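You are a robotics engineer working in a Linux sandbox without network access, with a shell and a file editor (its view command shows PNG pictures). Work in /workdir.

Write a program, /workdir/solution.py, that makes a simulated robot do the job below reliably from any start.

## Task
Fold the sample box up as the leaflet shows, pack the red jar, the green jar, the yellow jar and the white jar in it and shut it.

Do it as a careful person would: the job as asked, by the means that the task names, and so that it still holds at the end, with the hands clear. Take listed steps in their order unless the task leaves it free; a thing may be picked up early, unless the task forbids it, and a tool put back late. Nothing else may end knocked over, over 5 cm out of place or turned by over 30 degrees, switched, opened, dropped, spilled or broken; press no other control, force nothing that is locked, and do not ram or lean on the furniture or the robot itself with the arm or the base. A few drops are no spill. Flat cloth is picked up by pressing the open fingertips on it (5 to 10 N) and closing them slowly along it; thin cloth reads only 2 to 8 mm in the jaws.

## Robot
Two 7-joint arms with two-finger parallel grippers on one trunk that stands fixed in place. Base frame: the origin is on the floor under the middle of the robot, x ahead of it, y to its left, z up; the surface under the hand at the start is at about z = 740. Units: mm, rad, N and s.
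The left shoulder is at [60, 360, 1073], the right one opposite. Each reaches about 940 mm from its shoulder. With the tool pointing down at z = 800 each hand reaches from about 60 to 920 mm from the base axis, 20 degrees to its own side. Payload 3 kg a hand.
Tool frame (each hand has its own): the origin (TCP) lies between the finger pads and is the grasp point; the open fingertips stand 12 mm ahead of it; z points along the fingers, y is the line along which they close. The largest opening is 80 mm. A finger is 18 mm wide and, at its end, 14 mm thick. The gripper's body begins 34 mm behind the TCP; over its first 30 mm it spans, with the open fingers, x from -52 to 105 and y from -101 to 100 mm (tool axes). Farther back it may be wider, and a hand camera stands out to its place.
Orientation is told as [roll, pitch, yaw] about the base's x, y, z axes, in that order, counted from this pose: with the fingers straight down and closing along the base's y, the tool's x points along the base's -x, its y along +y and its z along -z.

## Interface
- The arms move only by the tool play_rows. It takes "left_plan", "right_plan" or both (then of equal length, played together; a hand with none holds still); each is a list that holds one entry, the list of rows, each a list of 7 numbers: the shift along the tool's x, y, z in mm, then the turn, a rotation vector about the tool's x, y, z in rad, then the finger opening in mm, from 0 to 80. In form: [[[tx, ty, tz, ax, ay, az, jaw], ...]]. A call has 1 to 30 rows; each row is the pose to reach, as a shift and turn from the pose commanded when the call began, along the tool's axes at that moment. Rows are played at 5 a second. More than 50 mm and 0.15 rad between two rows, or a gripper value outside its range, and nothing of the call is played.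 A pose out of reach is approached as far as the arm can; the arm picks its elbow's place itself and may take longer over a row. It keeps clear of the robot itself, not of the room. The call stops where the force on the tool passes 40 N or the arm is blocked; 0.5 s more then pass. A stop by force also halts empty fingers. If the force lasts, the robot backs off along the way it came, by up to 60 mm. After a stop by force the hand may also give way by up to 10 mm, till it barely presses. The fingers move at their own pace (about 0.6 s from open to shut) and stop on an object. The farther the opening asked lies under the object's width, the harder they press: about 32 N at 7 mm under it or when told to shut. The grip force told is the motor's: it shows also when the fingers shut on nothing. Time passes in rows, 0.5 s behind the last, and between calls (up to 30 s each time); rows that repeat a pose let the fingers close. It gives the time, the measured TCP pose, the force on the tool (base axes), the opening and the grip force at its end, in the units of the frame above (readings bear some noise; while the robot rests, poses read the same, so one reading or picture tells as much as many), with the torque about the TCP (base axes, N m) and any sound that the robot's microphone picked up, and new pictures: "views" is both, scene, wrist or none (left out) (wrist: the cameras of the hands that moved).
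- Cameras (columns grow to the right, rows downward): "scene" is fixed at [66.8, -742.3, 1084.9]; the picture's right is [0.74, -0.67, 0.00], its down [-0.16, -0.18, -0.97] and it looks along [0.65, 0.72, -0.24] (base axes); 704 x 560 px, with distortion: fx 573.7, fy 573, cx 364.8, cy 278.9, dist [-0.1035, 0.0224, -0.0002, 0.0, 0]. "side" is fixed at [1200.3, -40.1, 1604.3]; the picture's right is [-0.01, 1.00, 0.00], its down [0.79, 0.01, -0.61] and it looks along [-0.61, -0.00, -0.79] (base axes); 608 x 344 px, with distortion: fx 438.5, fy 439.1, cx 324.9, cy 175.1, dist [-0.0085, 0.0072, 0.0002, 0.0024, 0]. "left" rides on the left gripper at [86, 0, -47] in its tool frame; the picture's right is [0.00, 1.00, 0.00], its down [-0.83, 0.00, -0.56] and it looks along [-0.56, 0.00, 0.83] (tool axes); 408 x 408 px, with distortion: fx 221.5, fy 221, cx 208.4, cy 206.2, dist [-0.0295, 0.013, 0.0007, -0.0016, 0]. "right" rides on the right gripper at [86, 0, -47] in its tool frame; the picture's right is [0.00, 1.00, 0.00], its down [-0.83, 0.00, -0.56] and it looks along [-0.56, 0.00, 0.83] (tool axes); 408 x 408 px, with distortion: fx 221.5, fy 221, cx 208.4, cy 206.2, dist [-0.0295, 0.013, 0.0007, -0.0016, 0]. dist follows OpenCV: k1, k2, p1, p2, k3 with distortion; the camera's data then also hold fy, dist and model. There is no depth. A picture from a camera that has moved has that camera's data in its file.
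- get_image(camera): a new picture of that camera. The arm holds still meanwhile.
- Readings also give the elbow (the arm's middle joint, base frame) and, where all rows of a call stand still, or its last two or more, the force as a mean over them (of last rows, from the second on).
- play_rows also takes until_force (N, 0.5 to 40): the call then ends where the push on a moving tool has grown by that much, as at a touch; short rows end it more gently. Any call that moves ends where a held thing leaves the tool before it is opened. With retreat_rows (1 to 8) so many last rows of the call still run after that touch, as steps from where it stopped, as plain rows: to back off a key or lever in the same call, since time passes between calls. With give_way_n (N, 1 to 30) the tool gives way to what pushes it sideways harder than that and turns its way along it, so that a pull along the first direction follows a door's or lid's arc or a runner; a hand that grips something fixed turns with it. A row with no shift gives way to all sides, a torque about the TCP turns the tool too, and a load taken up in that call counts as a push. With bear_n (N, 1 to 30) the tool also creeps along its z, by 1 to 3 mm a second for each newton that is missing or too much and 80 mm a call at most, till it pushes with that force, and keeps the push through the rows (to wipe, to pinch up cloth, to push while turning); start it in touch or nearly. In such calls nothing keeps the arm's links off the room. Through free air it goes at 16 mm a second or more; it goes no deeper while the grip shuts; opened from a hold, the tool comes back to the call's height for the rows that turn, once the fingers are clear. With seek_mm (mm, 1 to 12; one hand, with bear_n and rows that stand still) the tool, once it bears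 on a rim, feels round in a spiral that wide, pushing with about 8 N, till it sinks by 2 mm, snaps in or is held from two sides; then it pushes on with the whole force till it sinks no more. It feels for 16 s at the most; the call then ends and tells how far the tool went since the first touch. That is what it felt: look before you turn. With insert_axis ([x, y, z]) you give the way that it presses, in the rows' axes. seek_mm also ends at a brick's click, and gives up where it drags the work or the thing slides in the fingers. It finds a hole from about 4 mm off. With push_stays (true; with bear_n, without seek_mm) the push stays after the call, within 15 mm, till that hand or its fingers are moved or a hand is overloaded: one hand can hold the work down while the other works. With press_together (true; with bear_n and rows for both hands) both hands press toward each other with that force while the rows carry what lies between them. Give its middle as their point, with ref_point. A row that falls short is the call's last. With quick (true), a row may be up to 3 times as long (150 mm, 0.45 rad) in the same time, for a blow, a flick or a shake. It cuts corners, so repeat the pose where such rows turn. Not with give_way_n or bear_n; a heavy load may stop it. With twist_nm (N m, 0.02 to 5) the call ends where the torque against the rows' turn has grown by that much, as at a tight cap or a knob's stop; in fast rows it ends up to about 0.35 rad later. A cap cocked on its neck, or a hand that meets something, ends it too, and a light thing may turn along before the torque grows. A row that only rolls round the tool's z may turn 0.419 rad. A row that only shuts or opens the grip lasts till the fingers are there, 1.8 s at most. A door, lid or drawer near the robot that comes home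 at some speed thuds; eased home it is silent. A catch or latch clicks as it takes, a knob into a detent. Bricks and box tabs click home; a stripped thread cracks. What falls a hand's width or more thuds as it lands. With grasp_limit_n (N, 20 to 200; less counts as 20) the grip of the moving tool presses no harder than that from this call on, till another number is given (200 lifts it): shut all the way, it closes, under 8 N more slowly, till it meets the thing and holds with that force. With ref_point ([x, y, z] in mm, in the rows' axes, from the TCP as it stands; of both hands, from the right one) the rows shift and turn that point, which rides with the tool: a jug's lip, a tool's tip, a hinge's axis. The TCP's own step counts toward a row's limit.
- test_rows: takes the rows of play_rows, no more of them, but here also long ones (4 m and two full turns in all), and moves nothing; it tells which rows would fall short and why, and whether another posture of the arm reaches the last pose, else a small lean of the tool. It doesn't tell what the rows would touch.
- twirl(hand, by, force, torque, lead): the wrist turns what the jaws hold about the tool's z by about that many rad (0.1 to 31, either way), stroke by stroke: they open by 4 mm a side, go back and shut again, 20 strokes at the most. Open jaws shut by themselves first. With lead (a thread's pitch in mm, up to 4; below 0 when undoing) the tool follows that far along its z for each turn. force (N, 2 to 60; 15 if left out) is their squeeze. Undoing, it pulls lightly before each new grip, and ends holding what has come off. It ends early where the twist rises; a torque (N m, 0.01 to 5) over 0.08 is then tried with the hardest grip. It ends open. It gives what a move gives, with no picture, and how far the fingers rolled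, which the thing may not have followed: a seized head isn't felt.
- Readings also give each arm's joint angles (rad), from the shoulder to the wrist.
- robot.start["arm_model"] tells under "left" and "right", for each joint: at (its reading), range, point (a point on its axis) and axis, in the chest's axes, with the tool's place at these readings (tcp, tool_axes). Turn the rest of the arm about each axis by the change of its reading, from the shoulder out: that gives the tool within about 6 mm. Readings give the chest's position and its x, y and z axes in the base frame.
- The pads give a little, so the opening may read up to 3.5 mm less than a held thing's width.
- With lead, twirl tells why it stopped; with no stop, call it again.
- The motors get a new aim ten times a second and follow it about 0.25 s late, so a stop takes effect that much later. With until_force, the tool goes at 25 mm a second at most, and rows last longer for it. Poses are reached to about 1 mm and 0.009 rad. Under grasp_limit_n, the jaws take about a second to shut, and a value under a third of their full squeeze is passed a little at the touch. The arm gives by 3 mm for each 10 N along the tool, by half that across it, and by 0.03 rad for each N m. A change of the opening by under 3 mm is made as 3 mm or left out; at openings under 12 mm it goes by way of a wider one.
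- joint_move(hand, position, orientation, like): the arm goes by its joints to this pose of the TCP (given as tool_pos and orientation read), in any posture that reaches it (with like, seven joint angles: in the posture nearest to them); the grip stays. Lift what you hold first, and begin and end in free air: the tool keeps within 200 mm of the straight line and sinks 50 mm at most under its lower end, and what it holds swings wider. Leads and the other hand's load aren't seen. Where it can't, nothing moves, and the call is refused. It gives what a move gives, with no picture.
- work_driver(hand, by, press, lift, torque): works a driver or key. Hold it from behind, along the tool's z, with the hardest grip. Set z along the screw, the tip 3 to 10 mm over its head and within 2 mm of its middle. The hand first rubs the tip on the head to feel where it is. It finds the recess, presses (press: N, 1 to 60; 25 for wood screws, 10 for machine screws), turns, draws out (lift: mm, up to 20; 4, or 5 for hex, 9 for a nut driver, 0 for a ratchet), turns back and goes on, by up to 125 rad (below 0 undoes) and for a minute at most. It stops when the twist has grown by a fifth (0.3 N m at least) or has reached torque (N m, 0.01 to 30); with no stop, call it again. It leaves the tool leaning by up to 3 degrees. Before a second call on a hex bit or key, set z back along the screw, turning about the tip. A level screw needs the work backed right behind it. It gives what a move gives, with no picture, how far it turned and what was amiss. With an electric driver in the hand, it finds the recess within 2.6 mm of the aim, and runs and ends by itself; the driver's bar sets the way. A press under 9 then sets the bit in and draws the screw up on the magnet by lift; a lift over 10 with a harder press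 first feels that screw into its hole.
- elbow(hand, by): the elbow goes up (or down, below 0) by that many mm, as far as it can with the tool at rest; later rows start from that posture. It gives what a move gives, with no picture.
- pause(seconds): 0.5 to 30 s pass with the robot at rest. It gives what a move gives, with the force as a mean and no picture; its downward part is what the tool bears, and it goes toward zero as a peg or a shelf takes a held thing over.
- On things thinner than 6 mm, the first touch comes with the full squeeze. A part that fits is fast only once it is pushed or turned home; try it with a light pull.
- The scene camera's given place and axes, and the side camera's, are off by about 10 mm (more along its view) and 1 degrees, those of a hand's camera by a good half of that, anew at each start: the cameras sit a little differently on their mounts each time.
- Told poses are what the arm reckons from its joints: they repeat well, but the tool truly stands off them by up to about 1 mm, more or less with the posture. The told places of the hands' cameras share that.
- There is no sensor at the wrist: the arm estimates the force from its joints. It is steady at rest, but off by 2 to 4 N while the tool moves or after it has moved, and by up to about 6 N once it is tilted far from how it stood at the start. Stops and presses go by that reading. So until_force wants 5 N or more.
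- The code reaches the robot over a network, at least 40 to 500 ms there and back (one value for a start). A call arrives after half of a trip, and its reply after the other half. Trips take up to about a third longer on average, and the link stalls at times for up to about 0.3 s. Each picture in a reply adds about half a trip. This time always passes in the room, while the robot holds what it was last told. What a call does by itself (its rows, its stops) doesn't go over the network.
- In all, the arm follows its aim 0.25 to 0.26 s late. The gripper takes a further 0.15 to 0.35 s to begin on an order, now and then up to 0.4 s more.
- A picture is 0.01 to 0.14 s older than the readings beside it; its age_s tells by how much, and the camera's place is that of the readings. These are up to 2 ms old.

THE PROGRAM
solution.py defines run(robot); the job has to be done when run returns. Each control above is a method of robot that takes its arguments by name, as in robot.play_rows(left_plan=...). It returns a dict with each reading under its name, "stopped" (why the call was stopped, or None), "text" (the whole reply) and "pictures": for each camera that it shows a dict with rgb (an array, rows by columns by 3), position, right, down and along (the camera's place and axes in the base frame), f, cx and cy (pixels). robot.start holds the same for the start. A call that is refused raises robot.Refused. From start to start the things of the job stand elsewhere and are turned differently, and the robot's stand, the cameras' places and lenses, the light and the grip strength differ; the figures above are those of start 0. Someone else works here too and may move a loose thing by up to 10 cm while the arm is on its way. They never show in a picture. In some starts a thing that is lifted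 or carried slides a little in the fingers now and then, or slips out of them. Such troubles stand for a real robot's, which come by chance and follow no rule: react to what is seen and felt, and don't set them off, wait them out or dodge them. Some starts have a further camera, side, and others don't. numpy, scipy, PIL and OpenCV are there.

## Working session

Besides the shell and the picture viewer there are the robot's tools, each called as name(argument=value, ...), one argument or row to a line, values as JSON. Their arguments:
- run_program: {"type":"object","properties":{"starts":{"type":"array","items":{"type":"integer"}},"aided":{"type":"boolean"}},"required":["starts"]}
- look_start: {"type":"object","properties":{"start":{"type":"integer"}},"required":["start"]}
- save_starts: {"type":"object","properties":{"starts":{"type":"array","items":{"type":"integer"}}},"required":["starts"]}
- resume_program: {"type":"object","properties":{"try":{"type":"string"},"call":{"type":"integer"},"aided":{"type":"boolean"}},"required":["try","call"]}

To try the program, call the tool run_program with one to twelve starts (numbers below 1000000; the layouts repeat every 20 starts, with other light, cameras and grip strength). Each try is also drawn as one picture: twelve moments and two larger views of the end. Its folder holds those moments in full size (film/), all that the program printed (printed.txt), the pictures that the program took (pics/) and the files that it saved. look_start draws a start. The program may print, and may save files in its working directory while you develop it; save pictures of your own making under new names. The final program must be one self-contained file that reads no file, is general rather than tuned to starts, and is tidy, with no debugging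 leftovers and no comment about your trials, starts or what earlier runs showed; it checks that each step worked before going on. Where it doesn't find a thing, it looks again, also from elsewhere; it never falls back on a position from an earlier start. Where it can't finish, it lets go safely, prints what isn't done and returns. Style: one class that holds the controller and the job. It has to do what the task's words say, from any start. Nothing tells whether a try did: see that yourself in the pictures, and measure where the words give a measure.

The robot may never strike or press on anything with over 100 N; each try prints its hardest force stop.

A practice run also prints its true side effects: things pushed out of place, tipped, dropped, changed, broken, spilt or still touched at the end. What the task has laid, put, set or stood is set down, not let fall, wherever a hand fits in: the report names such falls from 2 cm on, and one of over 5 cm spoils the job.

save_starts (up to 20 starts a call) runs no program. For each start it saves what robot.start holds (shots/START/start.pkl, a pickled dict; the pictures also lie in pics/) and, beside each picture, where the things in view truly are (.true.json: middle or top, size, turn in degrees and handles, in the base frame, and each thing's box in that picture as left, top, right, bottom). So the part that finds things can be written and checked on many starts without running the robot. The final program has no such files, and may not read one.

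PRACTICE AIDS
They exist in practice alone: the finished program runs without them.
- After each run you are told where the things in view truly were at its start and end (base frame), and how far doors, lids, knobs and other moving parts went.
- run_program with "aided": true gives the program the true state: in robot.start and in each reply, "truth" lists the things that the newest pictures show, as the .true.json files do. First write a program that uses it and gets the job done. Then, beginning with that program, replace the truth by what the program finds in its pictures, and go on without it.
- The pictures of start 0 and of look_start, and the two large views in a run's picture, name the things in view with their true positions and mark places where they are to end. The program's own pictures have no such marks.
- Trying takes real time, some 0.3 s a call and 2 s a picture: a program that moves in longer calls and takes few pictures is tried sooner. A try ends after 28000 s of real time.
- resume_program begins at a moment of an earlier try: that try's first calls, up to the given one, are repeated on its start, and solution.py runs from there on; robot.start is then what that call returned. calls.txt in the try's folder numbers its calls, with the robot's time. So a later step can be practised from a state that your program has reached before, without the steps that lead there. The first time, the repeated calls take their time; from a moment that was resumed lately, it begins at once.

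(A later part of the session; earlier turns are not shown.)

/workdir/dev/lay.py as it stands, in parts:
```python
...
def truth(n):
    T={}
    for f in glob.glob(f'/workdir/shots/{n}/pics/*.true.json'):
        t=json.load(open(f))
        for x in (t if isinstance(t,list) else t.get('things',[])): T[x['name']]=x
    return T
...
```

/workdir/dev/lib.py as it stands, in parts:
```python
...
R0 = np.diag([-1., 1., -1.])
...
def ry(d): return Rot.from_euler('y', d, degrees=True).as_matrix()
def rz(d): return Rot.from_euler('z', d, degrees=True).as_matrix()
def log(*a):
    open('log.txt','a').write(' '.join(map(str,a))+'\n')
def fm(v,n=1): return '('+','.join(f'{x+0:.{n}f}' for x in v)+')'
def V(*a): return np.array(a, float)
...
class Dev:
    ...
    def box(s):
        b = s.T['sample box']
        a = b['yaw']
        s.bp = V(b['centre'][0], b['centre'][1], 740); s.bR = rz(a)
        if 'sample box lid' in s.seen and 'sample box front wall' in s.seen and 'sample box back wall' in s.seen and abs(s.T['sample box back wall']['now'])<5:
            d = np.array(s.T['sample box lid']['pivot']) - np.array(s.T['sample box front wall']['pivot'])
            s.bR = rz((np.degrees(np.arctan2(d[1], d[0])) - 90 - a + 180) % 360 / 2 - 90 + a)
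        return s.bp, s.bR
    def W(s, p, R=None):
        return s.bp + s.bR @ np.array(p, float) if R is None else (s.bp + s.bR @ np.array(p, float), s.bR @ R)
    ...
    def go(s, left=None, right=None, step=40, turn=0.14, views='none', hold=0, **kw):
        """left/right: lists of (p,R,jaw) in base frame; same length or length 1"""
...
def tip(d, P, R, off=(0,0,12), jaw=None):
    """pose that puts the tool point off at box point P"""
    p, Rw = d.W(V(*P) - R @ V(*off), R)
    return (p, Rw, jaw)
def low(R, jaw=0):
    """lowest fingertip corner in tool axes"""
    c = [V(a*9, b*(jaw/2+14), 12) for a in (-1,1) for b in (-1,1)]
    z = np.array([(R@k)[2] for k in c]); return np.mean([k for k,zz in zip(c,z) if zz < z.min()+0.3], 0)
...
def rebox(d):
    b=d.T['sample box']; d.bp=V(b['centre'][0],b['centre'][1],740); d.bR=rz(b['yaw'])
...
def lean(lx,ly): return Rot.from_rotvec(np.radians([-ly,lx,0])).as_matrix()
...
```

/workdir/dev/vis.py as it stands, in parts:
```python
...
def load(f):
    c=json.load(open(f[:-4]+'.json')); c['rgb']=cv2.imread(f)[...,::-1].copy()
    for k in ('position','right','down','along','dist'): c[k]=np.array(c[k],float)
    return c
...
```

```bash
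cd /workdir; for f in e8 e9 e10 e11 e12 e13 e15 e16 e22 e23; do echo "## $f"; cat dev/$f.py; done; cat dev/vis.py dev/lay.py dev/mont.py dev/L dev/LL dev/clr.py
```

```text
## e8
def run(robot):
    d = Dev(robot); d.box()
    RL = rx(12) @ rz(-90) @ D
    RR = rz(90) @ D
    d.go(left=tip(d,(0,-20,80),rz(-90)@D,(0,0,12),80), right=tip(d,(100,170,120),RR,jaw=0))
    hold(d,'left',(0,-20),rz(-90)@D,N=8,jaw=80)
    p,R=d.cmd['left']
    d.go(left=(p+d.bR@V(30,55,0),R,80),step=4,bear_n=8); d.show('dragged')
    d.go(left=tip(d,(30,0,30),rz(-90)@D,(0,0,12),80),step=10)
    d.pic('side'); d.box()
    hold(d,'left',(0,-60),RL,N=25,jaw=80)
    d.go(right=tip(d,(155,55,60),RR,jaw=0))
    lift_edge(d,'right',(140,55,0),(1,0,0),53.5,RR)
    d.go(right=[tip(d,(155,110,80),RR,jaw=0),tip(d,(-155,110,80),RR,jaw=0),tip(d,(-155,55,60),RR,jaw=0)])
    lift_edge(d,'right',(-140,55,0),(-1,0,0),53.5,RR)
    d.pic('side')
## e9
def run(robot):
    d = Dev(robot); d.pic('side'); d.box(); d.jaw.update(left=80,right=0)
    RL = rx(12) @ rz(-90) @ D
    RR = rz(90) @ D
    raise2(d,'right',(-86.5,55,1.5),(-1,0,0),53.5,RR,12,62)
    d.go(right=[tip(d,(-130,110,90),RR,jaw=0),tip(d,(155,110,90),RR,jaw=0)])
    raise2(d,'right',(86.5,55,1.5),(1,0,0),53.5,RR,12,62)
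    off(d,'left',30); d.go(left=tip(d,(0,-165,30),RL,low(RL,80)))
    rebox(d)
    hold(d,'left',(0,-165),RL,N=20,jaw=80)
    raise2(d,'right',(86.5,0,1.5),(1,0,0),53.5,RR,30,138,dwell=7)
    d.go(right=tip(d,(-130,0,90),RR,jaw=0))
    raise2(d,'right',(-86.5,0,1.5),(-1,0,0),53.5,RR,30,138,dwell=7)
    d.pic('side'); rebox(d)
    ear(d,'right',-1,1,D)
    ear(d,'right',1,1,D)
    RH=rx(-12)@rz(90)@D
    d.go(right=tip(d,(0,170,60),RH,low(RH,80),80))
    hold(d,'right',(0,170),RH,N=20,jaw=80)
    off(d,'left',90); rebox(d)
    d.go(left=tip(d,(0,-130,90),D,jaw=0))
    ear(d,'left',-1,-1,D)
    ear(d,'left',1,-1,D)
    d.pic('side'); d.show('end'); d.pic('scene')
## e10
def run(robot):
    d = Dev(robot); d.pic('side'); d.box(); rebox(d); d.jaw.update(left=80,right=0)
    ear2(d,'right',-1,1,dbg=True)
    ear2(d,'right',1,1)
    RH=rx(-12)@rz(90)@D
    d.go(right=tip(d,(0,170,60),RH,low(RH,80),80))
    hold(d,'right',(0,170),RH,N=20,jaw=80)
    off(d,'left',90); rebox(d)
    d.go(left=tip(d,(0,-130,90),D,jaw=0))
    ear2(d,'left',-1,-1)
    ear2(d,'left',1,-1)
    d.pic('side'); d.show('end'); d.pic('scene')
## e11
def run(robot):
    d = Dev(robot); d.pic('side'); d.box(); rebox(d); d.jaw.update(left=0,right=0)
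    J=56
    h='left'; R=D; u=V(0,-1,0); o=V(0,-J/2-14,12); E=V(48,-192,0); g=lambda P,**k: d.go(**{h:tip(d,P,R,o,J)},**k)
    g(E+u*8+Z*30); g(E+u*8+Z*4,step=10)
    g(E+u*8-Z*2,step=1,until_force=5); z=boxpt(d,h,o)[2]+0.7
    g(E+u*8+Z*z,step=1)
    g(E-u*8+Z*z,step=1.2,until_force=5); P=boxpt(d,h,o); d.show(f'edge {fm(P)}')
    H=V(48,-76.5,z); L=-P[1]-76.5
    arc=lambda a,r: H+r*(u*np.cos(np.radians(a))+Z*np.sin(np.radians(a)))
    g(arc(0,L-2),step=2); d.show('pre')
    for A in ([2,4,6,8],[10,12,14,16],[19,22,25,28],[31,34,37,40],[44,48,52,55]):
        d.go(left=[tip(d,arc(a,L-2-0.1*a),R,o) for a in A],step=8); d.show(f'a{A[-1]}')
    for y,z in [(-125,89),(-110,91),(-92,94),(-76,97),(-62,97),(-50,93),(-40,86),(-30,76),(-24,68),(-20,61)]:
        g(V(np.interp(y,[-130,-40],[48,0]),y,z),step=5); d.show(f'p{y},{z}')
        if y in(-125,-76,-40,-20): d.pic('side')
    d.pic('scene'); d.pic('left')
## e12
def run(robot):
    d = Dev(robot); d.pic('side'); d.box(); rebox(d); d.jaw.update(left=56,right=0)
    J=56
    h='left'; R=D; u=V(0,-1,0); o=V(0,-J/2-14,12); g=lambda P,**k: d.go(**{h:tip(d,P,R,o,J)},**k)
    g(V(48,-205,70)); g(V(48,-200,14),step=12)
    H=V(48,-76.5,1.5)
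    arc=lambda a,r: H+r*(u*np.cos(np.radians(a))+Z*np.sin(np.radians(a)))
    for A in ([16,20,24,28],[32,36,40,44],[48,52,56,60],[64,68,72]):
        d.go(left=[tip(d,arc(a,114-0.05*a)-Z*17,R,o) for a in A],step=8); d.show(f'a{A[-1]}')
    for y,z in [(-92,94),(-76,97),(-62,97),(-50,93),(-40,86),(-30,76),(-24,68),(-20,61)]:
        g(V(np.interp(y,[-110,-40],[48,0]),y,z),step=5); d.show(f'p{y},{z}')
        if y in(-76,-40,-20): d.pic('side')
    d.pic('scene'); d.pic('left')
## e13
def run(robot):
    d = Dev(robot); d.pic('side'); d.box(); rebox(d); d.jaw.update(left=56,right=0); d.bp=d.bp+d.bR@V(0,-2,0)
    for a in [8,16,24,32,40,48,56,64]:
        s=np.interp(a,[8,56],[38,46])
        t=np.radians(a); y=-73+s*np.cos(t)+2*np.sin(t); z=56-s*np.sin(t)+2*np.cos(t)
        yo=-78.5-np.interp(a,[16,32],[10,0]); J=y-yo
        r=d.go(left=tip(d,(0,(y+yo)/2,z),D,jaw=J),step=3,hold=2)
        if a>30: d.show(f'd{a} J{J:.0f}')
    for J in (23,19,15,11,0):
        r=d.go(left=tip(d,(0,-78.5+max(J,10)/2,z+(27-max(J,10))*0.08),D,jaw=J),step=3,hold=3); d.show(f'J{J}'); log(r['left_gripper_force'],[l for l in r['text'].split('\n') if 'sound' in l or 'click' in l or 'heard' in l])
    if r['left_gripper_width']>12:
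        p,R=d.cmd['left']
        for a in (6,12,0,-6,0):
            r=d.go(left=(p,d.bR@rx(a)@D,0),hold=2); d.show(f'tilt{a}'); log([l for l in r['text'].split('\n') if 'sound' in l or 'click' in l or 'heard' in l])
    d.pic('side'); d.pic('left'); wait(d,3)
    d.go(left=(*d.cmd['left'],40),hold=4); d.show('open')
    p,R=d.cmd['left']; d.go(left=(p+Z*90,R,40)); 
    p,R=d.cmd['right']; d.go(right=(p,R,36),hold=4); d.go(right=(p-R[:,2]*90,R,36))
    d.pic('side'); d.show('end'); d.pic('left')
## e15
def run(robot):
    d = Dev(robot); d.pic('side'); d.box(); rebox(d); d.jaw.update(left=40,right=36)
    RR=rz(90)@D; RL=lean(0,-18)@rz(-90)@D; RP=lean(0,20)@RR
    posture(d,'right',tip(d,(60,260,150),RP,jaw=0))
    posture(d,'left',tip(d,(0,0,150),RL,jaw=50))
    d.go(left=[tip(d,(0,160,110),RL,jaw=50),tip(d,(0,160,20),RL,jaw=50)])
    hold(d,'left',(0,152),RL,N=25,jaw=50)
    d.pic('side')
    for sx in (1,-1):
        d.go(right=[tip(d,(sx*120,255,85),RP,jaw=0),tip(d,(sx*140,232,50),RP,jaw=0)])
        lift_edge(d,'right',(sx*125,243,0),(sx,0,0),43,RP,top=42,pre=4)
        raise2(d,'right',(sx*82,243,1.5),(sx,0,0),43,RP,14,135,dwell=6,r=32)
        d.go(right=tip(d,(sx*120,255,85),RP,jaw=0)); d.pic('side'); d.show('wing')
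    d.go(right=[tip(d,(0,345,90),RP,jaw=0),tip(d,(0,345,70),D,jaw=0)])
    lift_edge(d,'right',(0,316.5,0),(0,1,0),44,D,top=42,pre=4)
    d.go(right=[tip(d,(0,350,60),D,jaw=0),tip(d,(0,350,60),RP,jaw=0)])
    raise2(d,'right',(0,272.5,1.5),(0,1,0),44,RP,18,140,dwell=6,r=33)
    d.pic('side'); d.show('end'); d.pic('scene')
## e16
def run(robot):
    d = Dev(robot); d.pic('side'); d.box(); rebox(d); d.jaw.update(left=50,right=0)
    RR=rz(90)@D; RL=lean(0,-18)@rz(-90)@D; RP=lean(0,20)@RR
    d.go(right=[tip(d,(0,335,90),RP,jaw=0),tip(d,(140,335,90),RP,jaw=0),tip(d,(140,235,70),RP,jaw=0)])
    raise3(d,'right',(82,243,1.5),(1,0,0),45.5,RP,140)
    d.go(right=tip(d,(60,330,150),RP,jaw=0))
    off(d,'left',100); d.pic('side'); rebox(d)
    R=rz(-90)@D
    d.go(left=[tip(d,(0,-73,110),R,jaw=70),tip(d,(0,-73,64),R,jaw=70)])
    sound(d.go(left=tip(d,(0,-73,50),R,jaw=70),step=1.2,until_force=5)); d.show('touch top')
    for N in (10,20):
        sound(d.go(left=(*d.cmd['left'],70),hold=8,bear_n=N,views='scene')); d.pic('side'); d.show(f'press{N}')
    off(d,'left',50); d.pic('side'); rebox(d); d.show('pressed')
    for n,X,Y in (('red jar',-30,25),('yellow jar',30,25),('green jar',-30,-22),('white jar',30,-22)): pack(d,n,X,Y)
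    d.pic('side'); d.show('end'); d.pic('left')
    for n in ('red','yellow','green','white'): log(fm(d.bR.T@(V(*d.T[n+' jar']['centre'])-d.bp)))
## e22
def run(robot):
    d = Dev(robot); d.pic('side'); d.box(); rebox(d); d.jaw.update(left=50,right=0)
    RR=rz(90)@D; RP=lean(0,20)@RR
    wingover(d,-1,80,155)
    d.go(right=[tip(d,(-100,250,90),RP,jaw=0),tip(d,(140,235,90),RP,jaw=0)])
    raise3(d,'right',(82,243,1.5),(1,0,0),45.5,RP,155)
    d.go(right=[tip(d,(110,330,90),RP,jaw=0),tip(d,(0,345,90),RP,jaw=0),tip(d,(0,345,70),D,jaw=0)])
    lift_edge(d,'right',(0,316.5,0),(0,1,0),44,D,top=42,pre=4)
    d.go(right=[tip(d,(0,350,60),D,jaw=0),tip(d,(0,350,60),RP,jaw=0)])
    raise2(d,'right',(0,272.5,1.5),(0,1,0),44,RP,18,122,dwell=7,r=33)
    d.go(right=tip(d,(60,330,150),RP,jaw=0))
    off(d,'left',100); d.pic('side'); rebox(d); f0=ang(d,'lid flap')
    for n,X,Y in (('red jar',-30,25),('yellow jar',30,25),('green jar',-30,-22),('white jar',30,-22)): pack(d,n,X,Y)
    d.pic('side'); rebox(d)
    pinchlift(d,f0); lidup(d)
## e23
def run(robot):
    d = Dev(robot); d.pic('side'); d.box(); rebox(d); d.jaw.update(left=47,right=0)
    pinchlift(d,70); lidup(d); tuck(d)
import cv2,json,numpy as np
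def load(f):
    c=json.load(open(f[:-4]+'.json')); c['rgb']=cv2.imread(f)[...,::-1].copy()
    for k in ('position','right','down','along','dist'): c[k]=np.array(c[k],float)
    return c
def proj(c,P):
    q=(P-c['position'])@np.stack([c['right'],c['down'],c['along']],1)
    x,y=q[...,0]/q[...,2],q[...,1]/q[...,2]; k1,k2,p1,p2,k3=c['dist']; r=x*x+y*y; g=1+k1*r+k2*r*r+k3*r**3
    return np.stack([c['f']*(x*g+2*p1*x*y+p2*(r+2*x*x))+c['cx'],c['fy']*(y*g+p1*(r+2*y*y)+2*p2*x*y)+c['cy']],-1)
def rect(c,o,u,v,ur,vr,res):
    U,Vv=np.meshgrid(np.arange(*ur,res),np.arange(*vr,res))
    uv=proj(c,np.array(o,float)+U[...,None]*np.array(u,float)+Vv[...,None]*np.array(v,float)).astype(np.float32)
    return cv2.remap(c['rgb'],uv[...,0],uv[...,1],cv2.INTER_CUBIC)
def grid(im,ur,vr,res,st=20):
    im=im.copy()
    for u in range(int(np.ceil(ur[0]/st))*st,int(ur[1]),st):
        x=int((u-ur[0])/res); im[::3,x]=(255,0,0); cv2.putText(im,str(u),(x+1,10),0,0.33,(255,255,0),1)
    for v in range(int(np.ceil(vr[0]/st))*st,int(vr[1]),st):
        y=int((v-vr[0])/res); im[y,::3]=(255,0,0); cv2.putText(im,str(v),(1,y-1),0,0.33,(255,255,0),1)
    return im
import json,glob,numpy as np,cv2,sys,pickle
sys.path.insert(0,'/workdir/dev')
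from vis import *
def truth(n):
    T={}
    for f in glob.glob(f'/workdir/shots/{n}/pics/*.true.json'):
        t=json.load(open(f))
        for x in (t if isinstance(t,list) else t.get('things',[])): T[x['name']]=x
    return T
HALF=[(0,-189),(31,-189),(31,-192),(64,-192),(64,-189),(81,-189),(83,-133),(87,-131),(128,-131),(138,-113),(138,-73),(140,-73),(140,73),(138,73),(138,113),(128,131),(87,131),(83,135),(95,143),(110,160),(122,182),(128,184),(128,250),(83,265),(83,272),(80,273),(68,316.5),(0,316.5)]
OUT=np.array(HALF+[(-x,y) for x,y in HALF[::-1]],float)
if __name__=='__main__':
    tiles=[]
    for n in range(20):
        T=truth(n); res=4.5
        ims=[]
        acc=None
        for cam in ('scene','side','right','left'):
            f=f'/workdir/shots/{n}/pics/000_{cam}.png'
            try: c=load(f)
            except Exception: continue
            U,Vv=np.meshgrid(np.arange(700,-700,-res),np.arange(1200,100,-res)); P=np.stack([Vv,U,0*U+740],-1)
            uv=proj(c,P).astype(np.float32); q=(P-c['position']); ok=(q@c['along']>0.55*np.linalg.norm(q,axis=-1))
            im=cv2.remap(c['rgb'],uv[...,0],uv[...,1],cv2.INTER_LINEAR).astype(float)
            b=(im[...,2]>im[...,0]*1.2+5)&ok
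            acc=b if acc is None else acc|b
        im=np.full(acc.shape+(3,),255,np.uint8); im[acc]=(255,210,170)
        px=lambda p:(int((700-p[1])/res),int((1200-p[0])/res))
        b=T['sample box']; a=np.radians(b['yaw']); R=np.array([[np.cos(a),-np.sin(a)],[np.sin(a),np.cos(a)]])
        cv2.fillPoly(im,[np.array([px(p) for p in OUT@R.T+b['centre'][:2]])],(90,150,200))
        s=''
        for j,col in (('red',(0,0,255)),('green',(0,160,0)),('yellow',(0,200,230)),('white',(90,90,90))):
            if j+' jar' in T: cv2.circle(im,px(T[j+' jar']['centre']),4,col,-1)
        if 'box leaflet' in T:
            l=T['box leaflet']; a=np.radians(l['yaw']); R2=np.array([[np.cos(a),-np.sin(a)],[np.sin(a),np.cos(a)]])
            cv2.polylines(im,[np.array([px(p) for p in np.array([[1,1],[1,-1],[-1,-1],[-1,1]])*np.array(l['size'][:2])/2@R2.T+l['centre'][:2]])],True,(0,0,0),1)
        cv2.circle(im,px((60,360)),int(790/res),(0,0,255),1); cv2.circle(im,px((60,-360)),int(790/res),(0,150,0),1); cv2.circle(im,px((60,-360)),int(300/res),(0,150,0),1)
        cv2.putText(im,f"{n}: {b['centre'][0]:.0f},{b['centre'][1]:.0f} y{b['yaw']%360:.0f}",(3,14),0,0.5,(0,0,0),1); cv2.rectangle(im,(0,0),im.shape[1::-1],(0,0,0))
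        tiles.append(im)
    cv2.imwrite('/tmp/m.png',np.vstack([np.hstack(tiles[i:i+5]) for i in range(0,20,5)]))
import sys,cv2,numpy as np
# usage: mont.py cols width files...
cols=int(sys.argv[1]); w=int(sys.argv[2]); ims=[]
for f in sys.argv[3:]:
    crop=None
    if ':' in f: f,c=f.split(':'); crop=list(map(int,c.split(',')))
    a=cv2.imread(f)
    if crop: a=a[crop[1]:crop[3],crop[0]:crop[2]]
    a=cv2.resize(a,(w,int(w*a.shape[0]/a.shape[1])),interpolation=cv2.INTER_CUBIC if w>a.shape[1] else cv2.INTER_AREA)
    cv2.putText(a,f.split('/')[-1][:-4],(4,14),0,0.5,(0,0,255),1)
    ims.append(a)
h=max(a.shape[0] for a in ims)
ims=[np.pad(a,((0,h-a.shape[0]),(0,0),(0,0))) for a in ims]
while len(ims)%cols: ims.append(ims[0]*0)
cv2.imwrite('/tmp/m.png',np.vstack([np.hstack(ims[i:i+cols]) for i in range(0,len(ims),cols)]))
#!/bin/bash
d=$(ls -d /workdir/runs/* | tail -1); echo $d; cat $d/log.txt $d/*/log.txt 2>/dev/null
#!/bin/bash
/workdir/dev/L | sed 's/Ls=8[89] //; s/Rs=[89][09] //; s/Lfe=9. //; s/Rfe=9. //; s/fw=90 //; s/Lbe=[89]. //; s/Rbe=[89]. //; s/top=[89][089] //; s/in=[89][019] //; s/ R (.*) F/ R F/; s/: the force on the tool changed.*//; s/ y-1[78][09] t0//; s/stopped: stopped in row/stop/'
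import sys; sys.path.insert(0,'/workdir/dev')
from arm import *
def rz(d): return Rot.from_euler('z', d, degrees=True).as_matrix()
def lean(lx,ly): return Rot.from_rotvec(np.radians([-ly,lx,0])).as_matrix()
D=np.diag([1.,-1,-1]); V=lambda *a:np.array(a,float)
def sol(h,B,P,R,sw=0):
    bR=rz(B[2]); p=V(B[0],B[1],740)+bR@(V(*P)-R@V(0,0,12)); Rw=bR@R
    sy=360 if h=='left' else -360; az=np.arctan2(p[1]-sy,p[0]-60)
    yaw=np.arctan2(-Rw[1,0],-Rw[0,0]); s=sw if h=='left' else -sw
    q0=V(az,0.6,0,-1.9,0,2.5,az-yaw+np.pi/4)
    q,e=ik(h,p,Rw,q0,bias=0.3,it=30)
    if sw:
        for i in range(6):
            q[2]+=0.6*(s-q[2]); q,e=ik(h,p,Rw,q,it=10)
    return q,e
def ev(B,L,Rs,sw=0):
    ql,el=sol('left',B,*L,sw); best=(1e9,); em=0
    for R in Rs:
        qr,er=sol('right',B,*R,sw); g=gap(ql,qr); em=max(em,er)
        if g[0]<best[0]: best=(*g,R[0][0])
    return '%4.0f(%d,%d,%4d)'%best+('L!' if el>2 else '  ')+('R!' if em>2 else '  ')
if __name__=='__main__':
    Bs=[(450,-60,180),(460,-200,180),(530,-230,180),(600,-230,180),(600,-40,180),(460,80,180),(600,0,180)]
    print(Bs)
    for sw in (0,0.4):
      for l1,l2 in((12,0),(12,12),(20,12)):
        print('S1',sw,l1,l2,*[ev(B,((0,-60,3),lean(0,-l1)@rz(-90)@D),[((x,55,z),lean(0,l2)@rz(90)@D) for x,z in((154,1),(130,45),(-130,45),(-154,1))],sw) for B in Bs])
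      for l1,l2 in((6,8),(6,20),(15,20)):
        print('S4',sw,l1,l2,*[ev(B,((0,160,3),lean(0,-l1)@rz(-90)@D),[((x,240,z),lean(0,l2)@rz(90)@D) for x,z in((136,1),(96,33),(70,27),(0,60),(-70,27),(-136,1))],sw) for B in Bs])
      print('S3',sw,*[ev(B,((0,-60,40),D),[((86,40,32),lean(0,30)@rz(90)@D)],sw) for B in Bs])
```

View /workdir/runs/002_start2/pics/001_right.png

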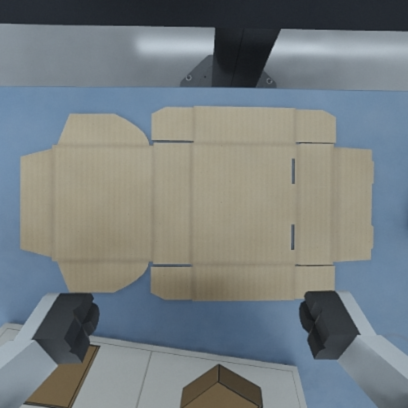

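```bash
cd /workdir; python3 - <<'E'
import sys; sys.path.insert(0,'dev')
from lay import *
for n in range(20):
    T=truth(n); b=T['sample box']; l=T.get('box leaflet')
    s=pickle.load(open(f'shots/{n}/start.pkl','rb'))
    print(n,[round(x) for x in b['centre'][:2]],round(b['yaw']%360),'leaf',[round(x) for x in l['centre']],round(l['yaw']),' jars',[[round(x) for x in T[j+' jar']['centre'][:2]] for j in ('red','green','yellow','white') if j+' jar' in T], list(s['pictures']), [k for k in T if not k.startswith('sample') and 'jar' not in k and 'leaflet' not in k])
print(T['box leaflet'])
print(T['sample box'])
print(T['red jar'])
print(s['pictures']['left'].keys())
E
python3 dev/lay.py
```

```text
Traceback (most recent call last):
  File "<stdin>", line 6, in <module>
TypeError: 'NoneType' object is not subscriptable
```

View /tmp/m.png

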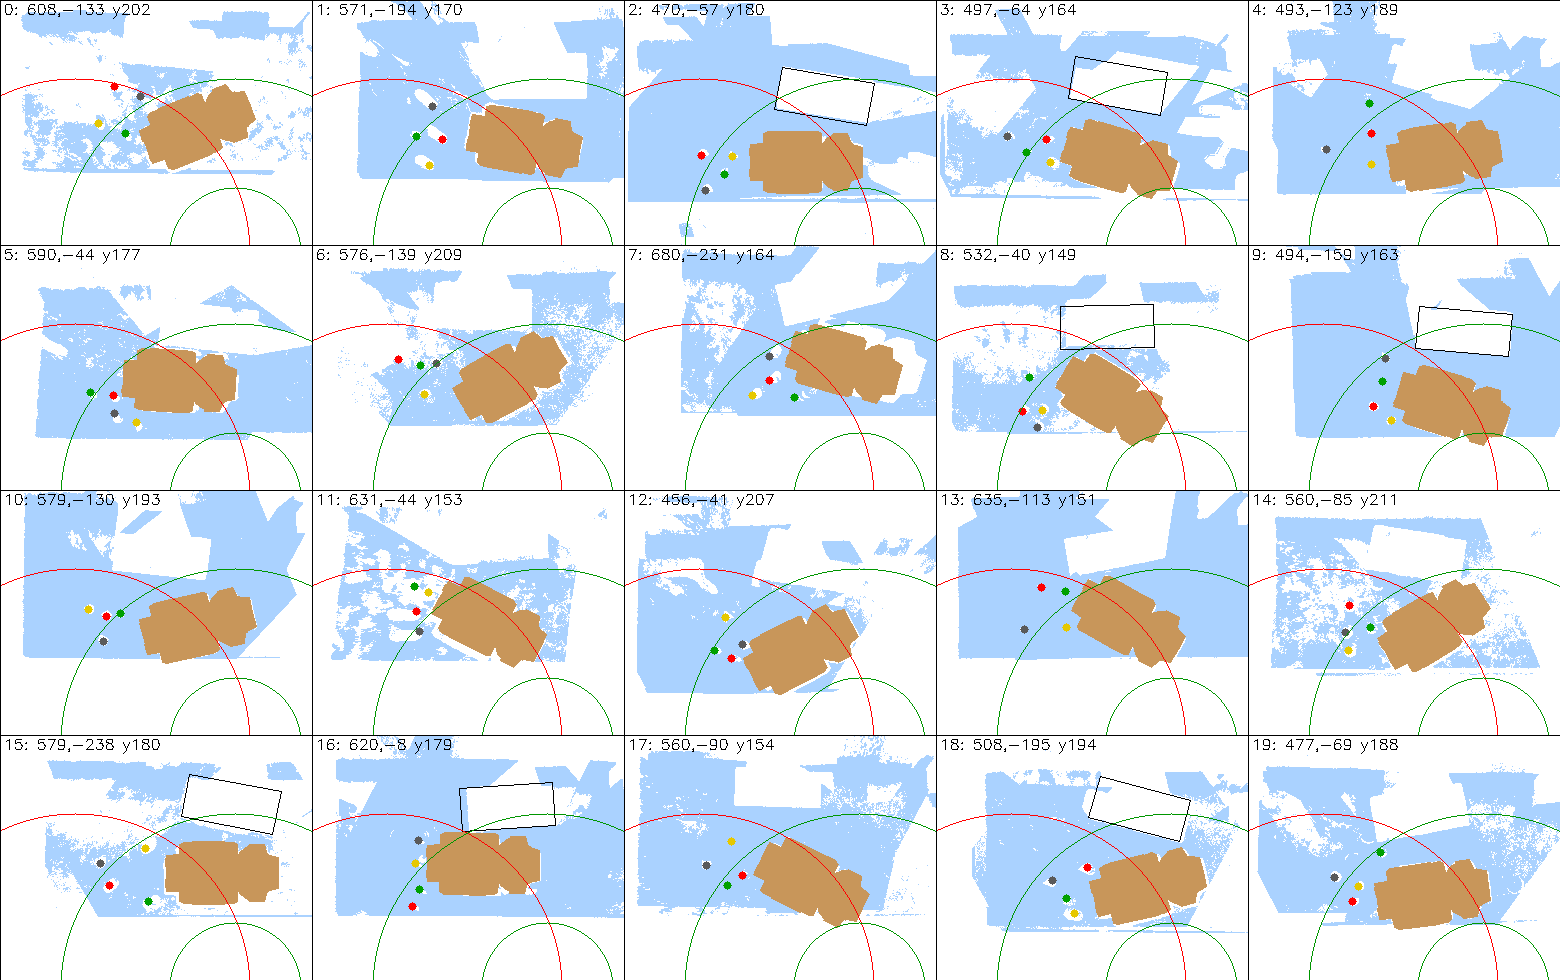

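```bash
cd /workdir; cat dev/e1.py; cat dev/arm.py; cat runs/002_start2/pics/001_right.json; ls runs/038*/ ; python3 - <<'E'
import sys; sys.path.insert(0,'dev')
from lay import *
for n in range(20):
    T=truth(n); b=T['sample box']; l=T.get('box leaflet')
    s=pickle.load(open(f'shots/{n}/start.pkl','rb'))
    print(n,[round(x) for x in b['centre'][:2]],round(b['yaw']%360),'leaf',l and ([round(x) for x in l['centre']],round(l['yaw'])),' jars',[[round(x) for x in T[j+' jar']['centre'][:2]] for j in ('red','green','yellow','white') if j+' jar' in T], len(s['pictures']), [k for k in T if not k.startswith('sample') and 'jar' not in k and 'leaflet' not in k], [round(x) for x in s['left_tool_pos']],[round(x) for x in s['right_tool_pos']], round(s['chest position'][2]) if 'chest position' in s else None, s['pictures']['left']['rgb'].shape[:2], round(s['pictures']['left']['f']))
print(truth(2)['box leaflet'])
print(T['sample box'])
print(T['red jar'])
print(s['pictures']['left'].keys(), s.keys())
E
```

```text
def run(robot):
    d = Dev(robot); d.box()
    print([t['name'] for t in robot.start['truth']])
    t0=time.time()
    # overhead views of the blank: camera looks straight down when the tool pitches by 34 deg
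    Rd = ry(34) @ R0
    Rb = rz(np.degrees(np.arctan2(d.bR[1,0],d.bR[0,0]))-180) @ Rd
    cam = V(86,0,-47)
    for i,(X,Y,H) in enumerate([(0,60,330),(0,-110,200),(0,60,200),(0,220,200)]):
        c = d.W([X,Y,H])
        r=d.go(right=(c-Rb@cam,Rb,80), views='wrist', hold=1)
        print(i, d.last['right_joint angles'], time.time()-t0)
    print(r['text'])
    # leaflet
    Rl = rz(-10)@ry(-20)@R0
    for y,z in [(-120,1030),(-280,1030)]:
        d.go(right=(V(590,y+30,z)-Rl@cam,Rl,80), views='wrist', hold=1)
    # fingers of the left hand seen by right camera
    Rl = rz(90)@ry(-50)@R0
    d.go(right=(V(450,-100,1000),R0,80), left=(V(450,300,1000),rz(90)@R0,80))
    d.go(right=(V(450,-30,1000)-Rl@cam,Rl,80), left=(V(450,170,1020),rz(-90)@R0,80),views='wrist', hold=1) if False else None
    d.go(right=(V(450,-30,1000)-Rl@cam,Rl,80), left=(V(450,170,1020),rz(90)@R0,0),views='both', hold=2)
    d.go(left=(V(450,170,1020),rz(90)@R0,40), hold=2); d.pic('right')
    d.go(left=(V(450,220,1020),R0,0), hold=2); d.pic('right')
    print(time.time()-t0)
import numpy as np
from scipy.spatial.transform import Rotation as Rot
DH=[(0,0,0),(0,0,-90),(0,316,90),(82.5,0,90),(-82.5,384,-90),(0,0,90),(88,0,90)]
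LO=np.array([-2.86,-1.73,-2.86,-3.037,-2.86,0.017,-2.86]); HI=np.array([2.86,1.73,2.86,-0.105,2.86,3.717,2.86])
def panda(h,q):
    q=np.array(q,float); s=-1 if h=='left' else 1
    return np.array([s*q[0],q[1],s*q[2],-q[3],s*q[4],np.pi-q[5],s*q[6]+np.pi/4])
def told(h,p):
    s=-1 if h=='left' else 1
    return np.array([s*p[0],p[1],s*p[2],-p[3],s*p[4],np.pi-p[5],s*(p[6]-np.pi/4)])
def fk(h,p):
    T=np.eye(4); T[:3,3]=(60,360 if h=='left' else -360,1073); out=[]
    for (a,d,al),t in zip(DH,p):
        ca,sa,c,s=np.cos(np.radians(al)),np.sin(np.radians(al)),np.cos(t),np.sin(t)
        T=T@np.array([[c,-s,0,a],[s*ca,c*ca,-sa,-d*sa],[s*sa,c*sa,ca,d*ca],[0,0,0,1]]); out.append(T)
    E=np.eye(4); E[:3,:3]=Rot.from_euler('z',135,degrees=True).as_matrix(); E[2,3]=207
    out.append(T@E); return out
SPH={0:[(0,0,-120,62),(0,0,-200,70),(0,0,-290,85),(0,-30,0,55),(0,-75,0,55)],1:[(0,0,30,55),(0,0,75,55),(0,-120,0,57),(0,-170,0,57)],
 2:[(0,0,-60,52),(0,0,-100,58),(80,60,0,52),(80,20,0,52)],3:[(0,0,20,52),(0,0,60,52),(-80,95,0,56),(-80,60,0,52)],
 4:[(0,30,0,50),(0,82,0,48),(0,0,-220,55),(0,52,-180,42),(0,80,-140,30),(0,85,-110,30),(0,90,-80,32),(0,92,-50,36)],
 5:[(0,0,0,48),(45,0,0,48),(88,35,0,45),(88,0,0,45),(88,-20,0,45)],6:[(0,0,75,45),(35,35,82,28),(48,48,85,24)],
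 7:[(0,y,z,27) for y in(-75,-38,0,38,75) for z in(-60,-78)]+[(-35,0,-65,22),(88,0,-60,22),(50,0,-85,14),(0,0,0,14),(0,0,-20,24)]}
def spheres(h,p):
    F=fk(h,p); o=[]
    for k,L in SPH.items():
        L=np.array(L,float); o.append(np.c_[L[:,:3]@F[k][:3,:3].T+F[k][:3,3],L[:,3],np.full(len(L),k+1)])
    return np.vstack(o)
def gap(pl,pr):
    a,b=spheres('left',pl),spheres('right',pr)
    D=np.linalg.norm(a[:,None,:3]-b[None,:,:3],axis=-1)-a[:,None,3]-b[None,:,3]; i,j=np.unravel_index(D.argmin(),D.shape)
    return D[i,j],int(a[i,4]),int(b[j,4])
def ik(h,P,R,p0,bias=0.0,it=60):
    p=np.array(p0,float)
    for i in range(it):
        F=fk(h,p); T=F[-1]; e=np.r_[(P-T[:3,3])/300,Rot.from_matrix(R@T[:3,:3].T).as_rotvec()]
        J=np.array([np.r_[np.cross(f[:3,2],T[:3,3]-f[:3,3])/300,f[:3,2]] for f in F[:7]]).T
        Ji=J.T@np.linalg.inv(J@J.T+1e-3*np.eye(6)); n=np.linalg.norm(e)
        dq=Ji@(e*min(1,0.3/max(n,1e-9)))
        if bias: dq+=(np.eye(7)-Ji@J)@(np.array([0,0,-p[2],0,0,0,0])*bias)*(i<it-10)
        p=np.clip(p+dq,LO,HI)
        if n<1e-4 and not bias: break
    return p,np.linalg.norm(e[:3])*300
def ik6(h,P,R,q3,p0,it=40):
    p=np.array(p0,float); p[2]=q3; idx=[0,1,3,4,5,6]
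    for i in range(it):
        F=fk(h,p); T=F[-1]; e=np.r_[(P-T[:3,3])/300,Rot.from_matrix(R@T[:3,:3].T).as_rotvec()]
        n=np.linalg.norm(e)
        if n<1e-4: break
        J=np.array([np.r_[np.cross(F[k][:3,2],T[:3,3]-F[k][:3,3])/300,F[k][:3,2]] for k in idx]).T
        p[idx]+=J.T@np.linalg.solve(J@J.T+2e-3*np.eye(6),e*min(1,0.5/n)); p=np.clip(p,LO,HI)
    return p,n*300
if __name__=='__main__':
    import sys
    np.set_printoptions(precision=2,suppress=True,linewidth=200)
    for r in np.loadtxt(sys.argv[1]):
        pl,pr=panda('left',r[1:8]),panda('right',r[8:15])
        print(int(r[0]),'L',pl,fk('left',pl)[-1][:3,3].round(),'R',pr,fk('right',pr)[-1][:3,3].round(),'%.0f %d %d'%gap(pl,pr))
{"position": [470.0, -118.4, 1070.5], "right": [0.0011, 1.0, 0.003], "down": [1.0, -0.0012, 0.0055], "along": [0.0055, 0.003, -1.0], "f": 221.5, "cx": 208.4, "cy": 206.2, "fy": 221.0, "dist": [-0.0295, 0.013, 0.0007, -0.0016, 0], "model": "radial", "age_s": 0.014}calls.txt
film
film.png
log.txt
pics
printed.txt
q.txt
solution.py
0 [608, -133] 202 leaf None  jars [[810, 186], [599, 134], [646, 255], [767, 67]] 4 [] [569, 325, 1047] [623, -208, 1046] 1073 (408, 408) 222
1 [571, -194] 170 leaf None  jars [[571, 113], [587, 230], [456, 171], [721, 156]] 4 [] [579, 290, 986] [504, -210, 982] 1073 (408, 408) 222
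2 [470, -57] 180 leaf ([766, -203, 873], -100)  jars [[502, 350], [417, 248], [497, 210], [342, 332]] 4 [] [453, 507, 1044] [633, -45, 1057] 1073 (408, 408) 222
3 [497, -64] 164 leaf ([814, -120, 873], -100)  jars [[572, 203], [516, 294], [471, 183], [586, 378]] 4 [] [504, 362, 1033] [691, -113, 1037] 1073 (408, 408) 222
4 [493, -123] 189 leaf None  jars [[601, 144], [733, 152], [458, 145], [527, 349]] 4 [] [546, 294, 1010] [502, -152, 1039] 1073 (408, 408) 222
5 [590, -44] 177 leaf None  jars [[525, 190], [535, 294], [401, 87], [440, 187]] 4 [] [475, 376, 1000] [480, -68, 985] 1073 (408, 408) 222
6 [576, -139] 209 leaf None  jars [[685, 312], [659, 214], [526, 192], [666, 142]] 4 [] [460, 241, 991] [559, -144, 1058] 1073 (408, 408) 222
7 [680, -231] 164 leaf None  jars [[592, 46], [515, -65], [525, 123], [697, 46]] 4 [] [504, 203, 1032] [457, -299, 1023] 1073 (408, 408) 222
8 [532, -40] 149 leaf ([831, -70, 873], -89)  jars [[452, 312], [606, 278], [457, 221], [380, 245]] 4 [] [461, 392, 991] [575, -138, 1061] 1073 (408, 408) 222
9 [494, -159] 163 leaf ([811, -271, 873], -95)  jars [[475, 135], [584, 96], [411, 55], [690, 82]] 4 [] [491, 204, 972] [534, -192, 1071] 1073 (408, 408) 222
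10 [579, -130] 193 leaf None  jars [[633, 221], [644, 160], [662, 300], [518, 234]] 4 [] [496, 226, 1022] [613, -154, 1028] 1073 (408, 408) 222
11 [631, -44] 153 leaf None  jars [[652, 232], [766, 241], [740, 176], [565, 218]] 4 [] [492, 332, 1006] [544, -131, 973] 1073 (408, 408) 222
12 [456, -41] 207 leaf None  jars [[440, 215], [477, 291], [627, 243], [506, 169]] 4 [] [468, 361, 1064] [484, -37, 1008] 1073 (408, 408) 222
13 [635, -113] 151 leaf None  jars [[762, 224], [744, 118], [580, 111], [574, 303]] 4 [] [577, 256, 1077] [629, -212, 1030] 1073 (408, 408) 222
14 [560, -85] 211 leaf None  jars [[680, 245], [580, 147], [476, 247], [558, 260]] 4 [] [459, 390, 1062] [483, -47, 1030] 1073 (408, 408) 222
15 [579, -238] 180 leaf ([889, -340, 873], -101)  jars [[521, 209], [452, 32], [689, 45], [623, 246]] 4 [] [625, 252, 991] [648, -241, 1004] 1073 (408, 408) 222
16 [620, -8] 179 leaf ([876, -179, 873], -86)  jars [[430, 247], [505, 216], [624, 235], [727, 222]] 4 [] [554, 420, 1064] [655, -162, 1060] 1073 (408, 408) 222
17 [560, -90] 154 leaf None  jars [[567, 169], [521, 234], [723, 218], [614, 331]] 4 [] [588, 364, 974] [536, -158, 1004] 1073 (408, 408) 222
18 [508, -195] 194 leaf ([867, -216, 873], -105)  jars [[603, 18], [465, 111], [397, 77], [544, 174]] 4 [] [647, 170, 975] [641, -246, 1006] 1073 (408, 408) 222
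19 [477, -69] 188 leaf None  jars [[452, 228], [672, 105], [520, 205], [558, 311]] 4 [] [536, 354, 1003] [479, -75, 1052] 1073 (408, 408) 222
{'name': 'box leaflet', 'centre': [766.0, -203.0, 873.0], 'size': [420.0, 193.0, 265.0], 'yaw': -100.0, 'tilt': 0, 'foot_top_z': [740.0, 1005.0], 'box': [-2, 264, 16, 298]}
{'name': 'sample box', 'centre': [477.0, -69.0, 741.0], 'size': [173.0, 153.0, 3.0], 'yaw': -172.0, 'tilt': 0, 'foot_top_z': [740.0, 743.0]}
{'name': 'red jar', 'centre': [452.0, 228.0, 755.0], 'size': [39.0, 39.0, 30.0], 'yaw': -72.0, 'tilt': 0, 'foot_top_z': [740.0, 770.0], 'box': [64, 28, 113, 76]}
dict_keys(['position', 'right', 'down', 'along', 'f', 'cx', 'cy', 'fy', 'dist', 'model', 'age_s', 'rgb']) dict_keys(['stopped', 'text', 't', 'left_tool_pos', 'left_orientation', 'left_wrist_force', 'left_torque', 'left_gripper_width', 'left_gripper_force', 'left_joint angles', 'left_elbow', 'right_tool_pos', 'right_orientation', 'right_wrist_force', 'right_torque', 'right_gripper_width', 'right_gripper_force', 'right_joint angles', 'right_elbow', 'chest position', 'chest axes', 'pictures', 'arm_model'])
```

```bash
cd /workdir; cat > dev/e24.py <<'E'
def pose(d):
    b=d.T['sample box']; return V(*b['centre'][:2],b['yaw'])
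def run(robot):
    d = Dev(robot); cam=V(86,0,-47); t0=time.time()
    def over(x,y,h,yaw,pitch=34):
        R=rz(yaw)@ry(pitch)@R0; return (V(x,y,740+h)-R@cam,R,80)
    d.go(left=over(560,260,420,0),right=over(540,-200,420,0),views='wrist',hold=1)
    d.go(left=over(520,330,400,0,0),right=over(400,-200,400,0,0),views='wrist',hold=1)
    d.box(); c=d.W((0,50,0))
    d.go(right=over(c[0],c[1]-170,330,75,0),views='wrist',hold=1)
    d.go(right=over(c[0],c[1]+170,330,-75,0),views='wrist',hold=1)
    d.go(right=over(400,-400,400,0,0))
    d.go(left=over(c[0],c[1]+260,330,-80,0),views='wrist',hold=1)
    d.go(left=over(c[0]-150,c[1]+100,330,10,0),views='wrist',hold=1)
    d.box(); rebox(d)
    RL=lean(0,-12)@rz(-90)@D; RR=lean(0,12)@rz(90)@D
    for N,step,jaw,mv in ((2,6,80,V(30,0,0)),(5,6,80,V(-30,0,0)),(8,6,80,V(30,0,0)),(5,15,80,V(-30,0,0)),(5,2,80,V(30,0,0)),(5,6,0,V(-30,0,0)),(5,6,80,V(0,30,0)),(5,6,80,V(0,0,-8))):
        P=lambda z,T=np.eye(3),o=V(0,0,0): dict(left=tip(d,o+T@V(0,-100,z),T@RL,low(RL,jaw),jaw),right=tip(d,o+T@V(0,180,z),T@RR,low(RR,jaw),jaw))
        d.go(**P(60)); d.go(**P(8),step=20); d.go(**P(3-N),step=2,hold=2); a=pose(d); F=[d.last[h+'_wrist_force'] for h in('left','right')]
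        d.go(**P(3-N,rz(mv[2]),V(mv[0],mv[1],0)),step=step,hold=1); F2=[d.last[h+'_wrist_force'] for h in('left','right')]
        d.go(**P(60,rz(mv[2]),V(mv[0],mv[1],0)),step=20,views='wrist'); b=pose(d)
        log(N,step,jaw,mv,'moved',fm(d.bR.T@V(*(b-a)[:2],0),0),b[2]-a[2],[fm(d.bR.T@V(*f),0) for f in F+F2]); rebox(d)
    log(time.time()-t0,d.last['t'])
E
cat dev/lib.py dev/e24.py > solution.py
```

```text
(no output)
```

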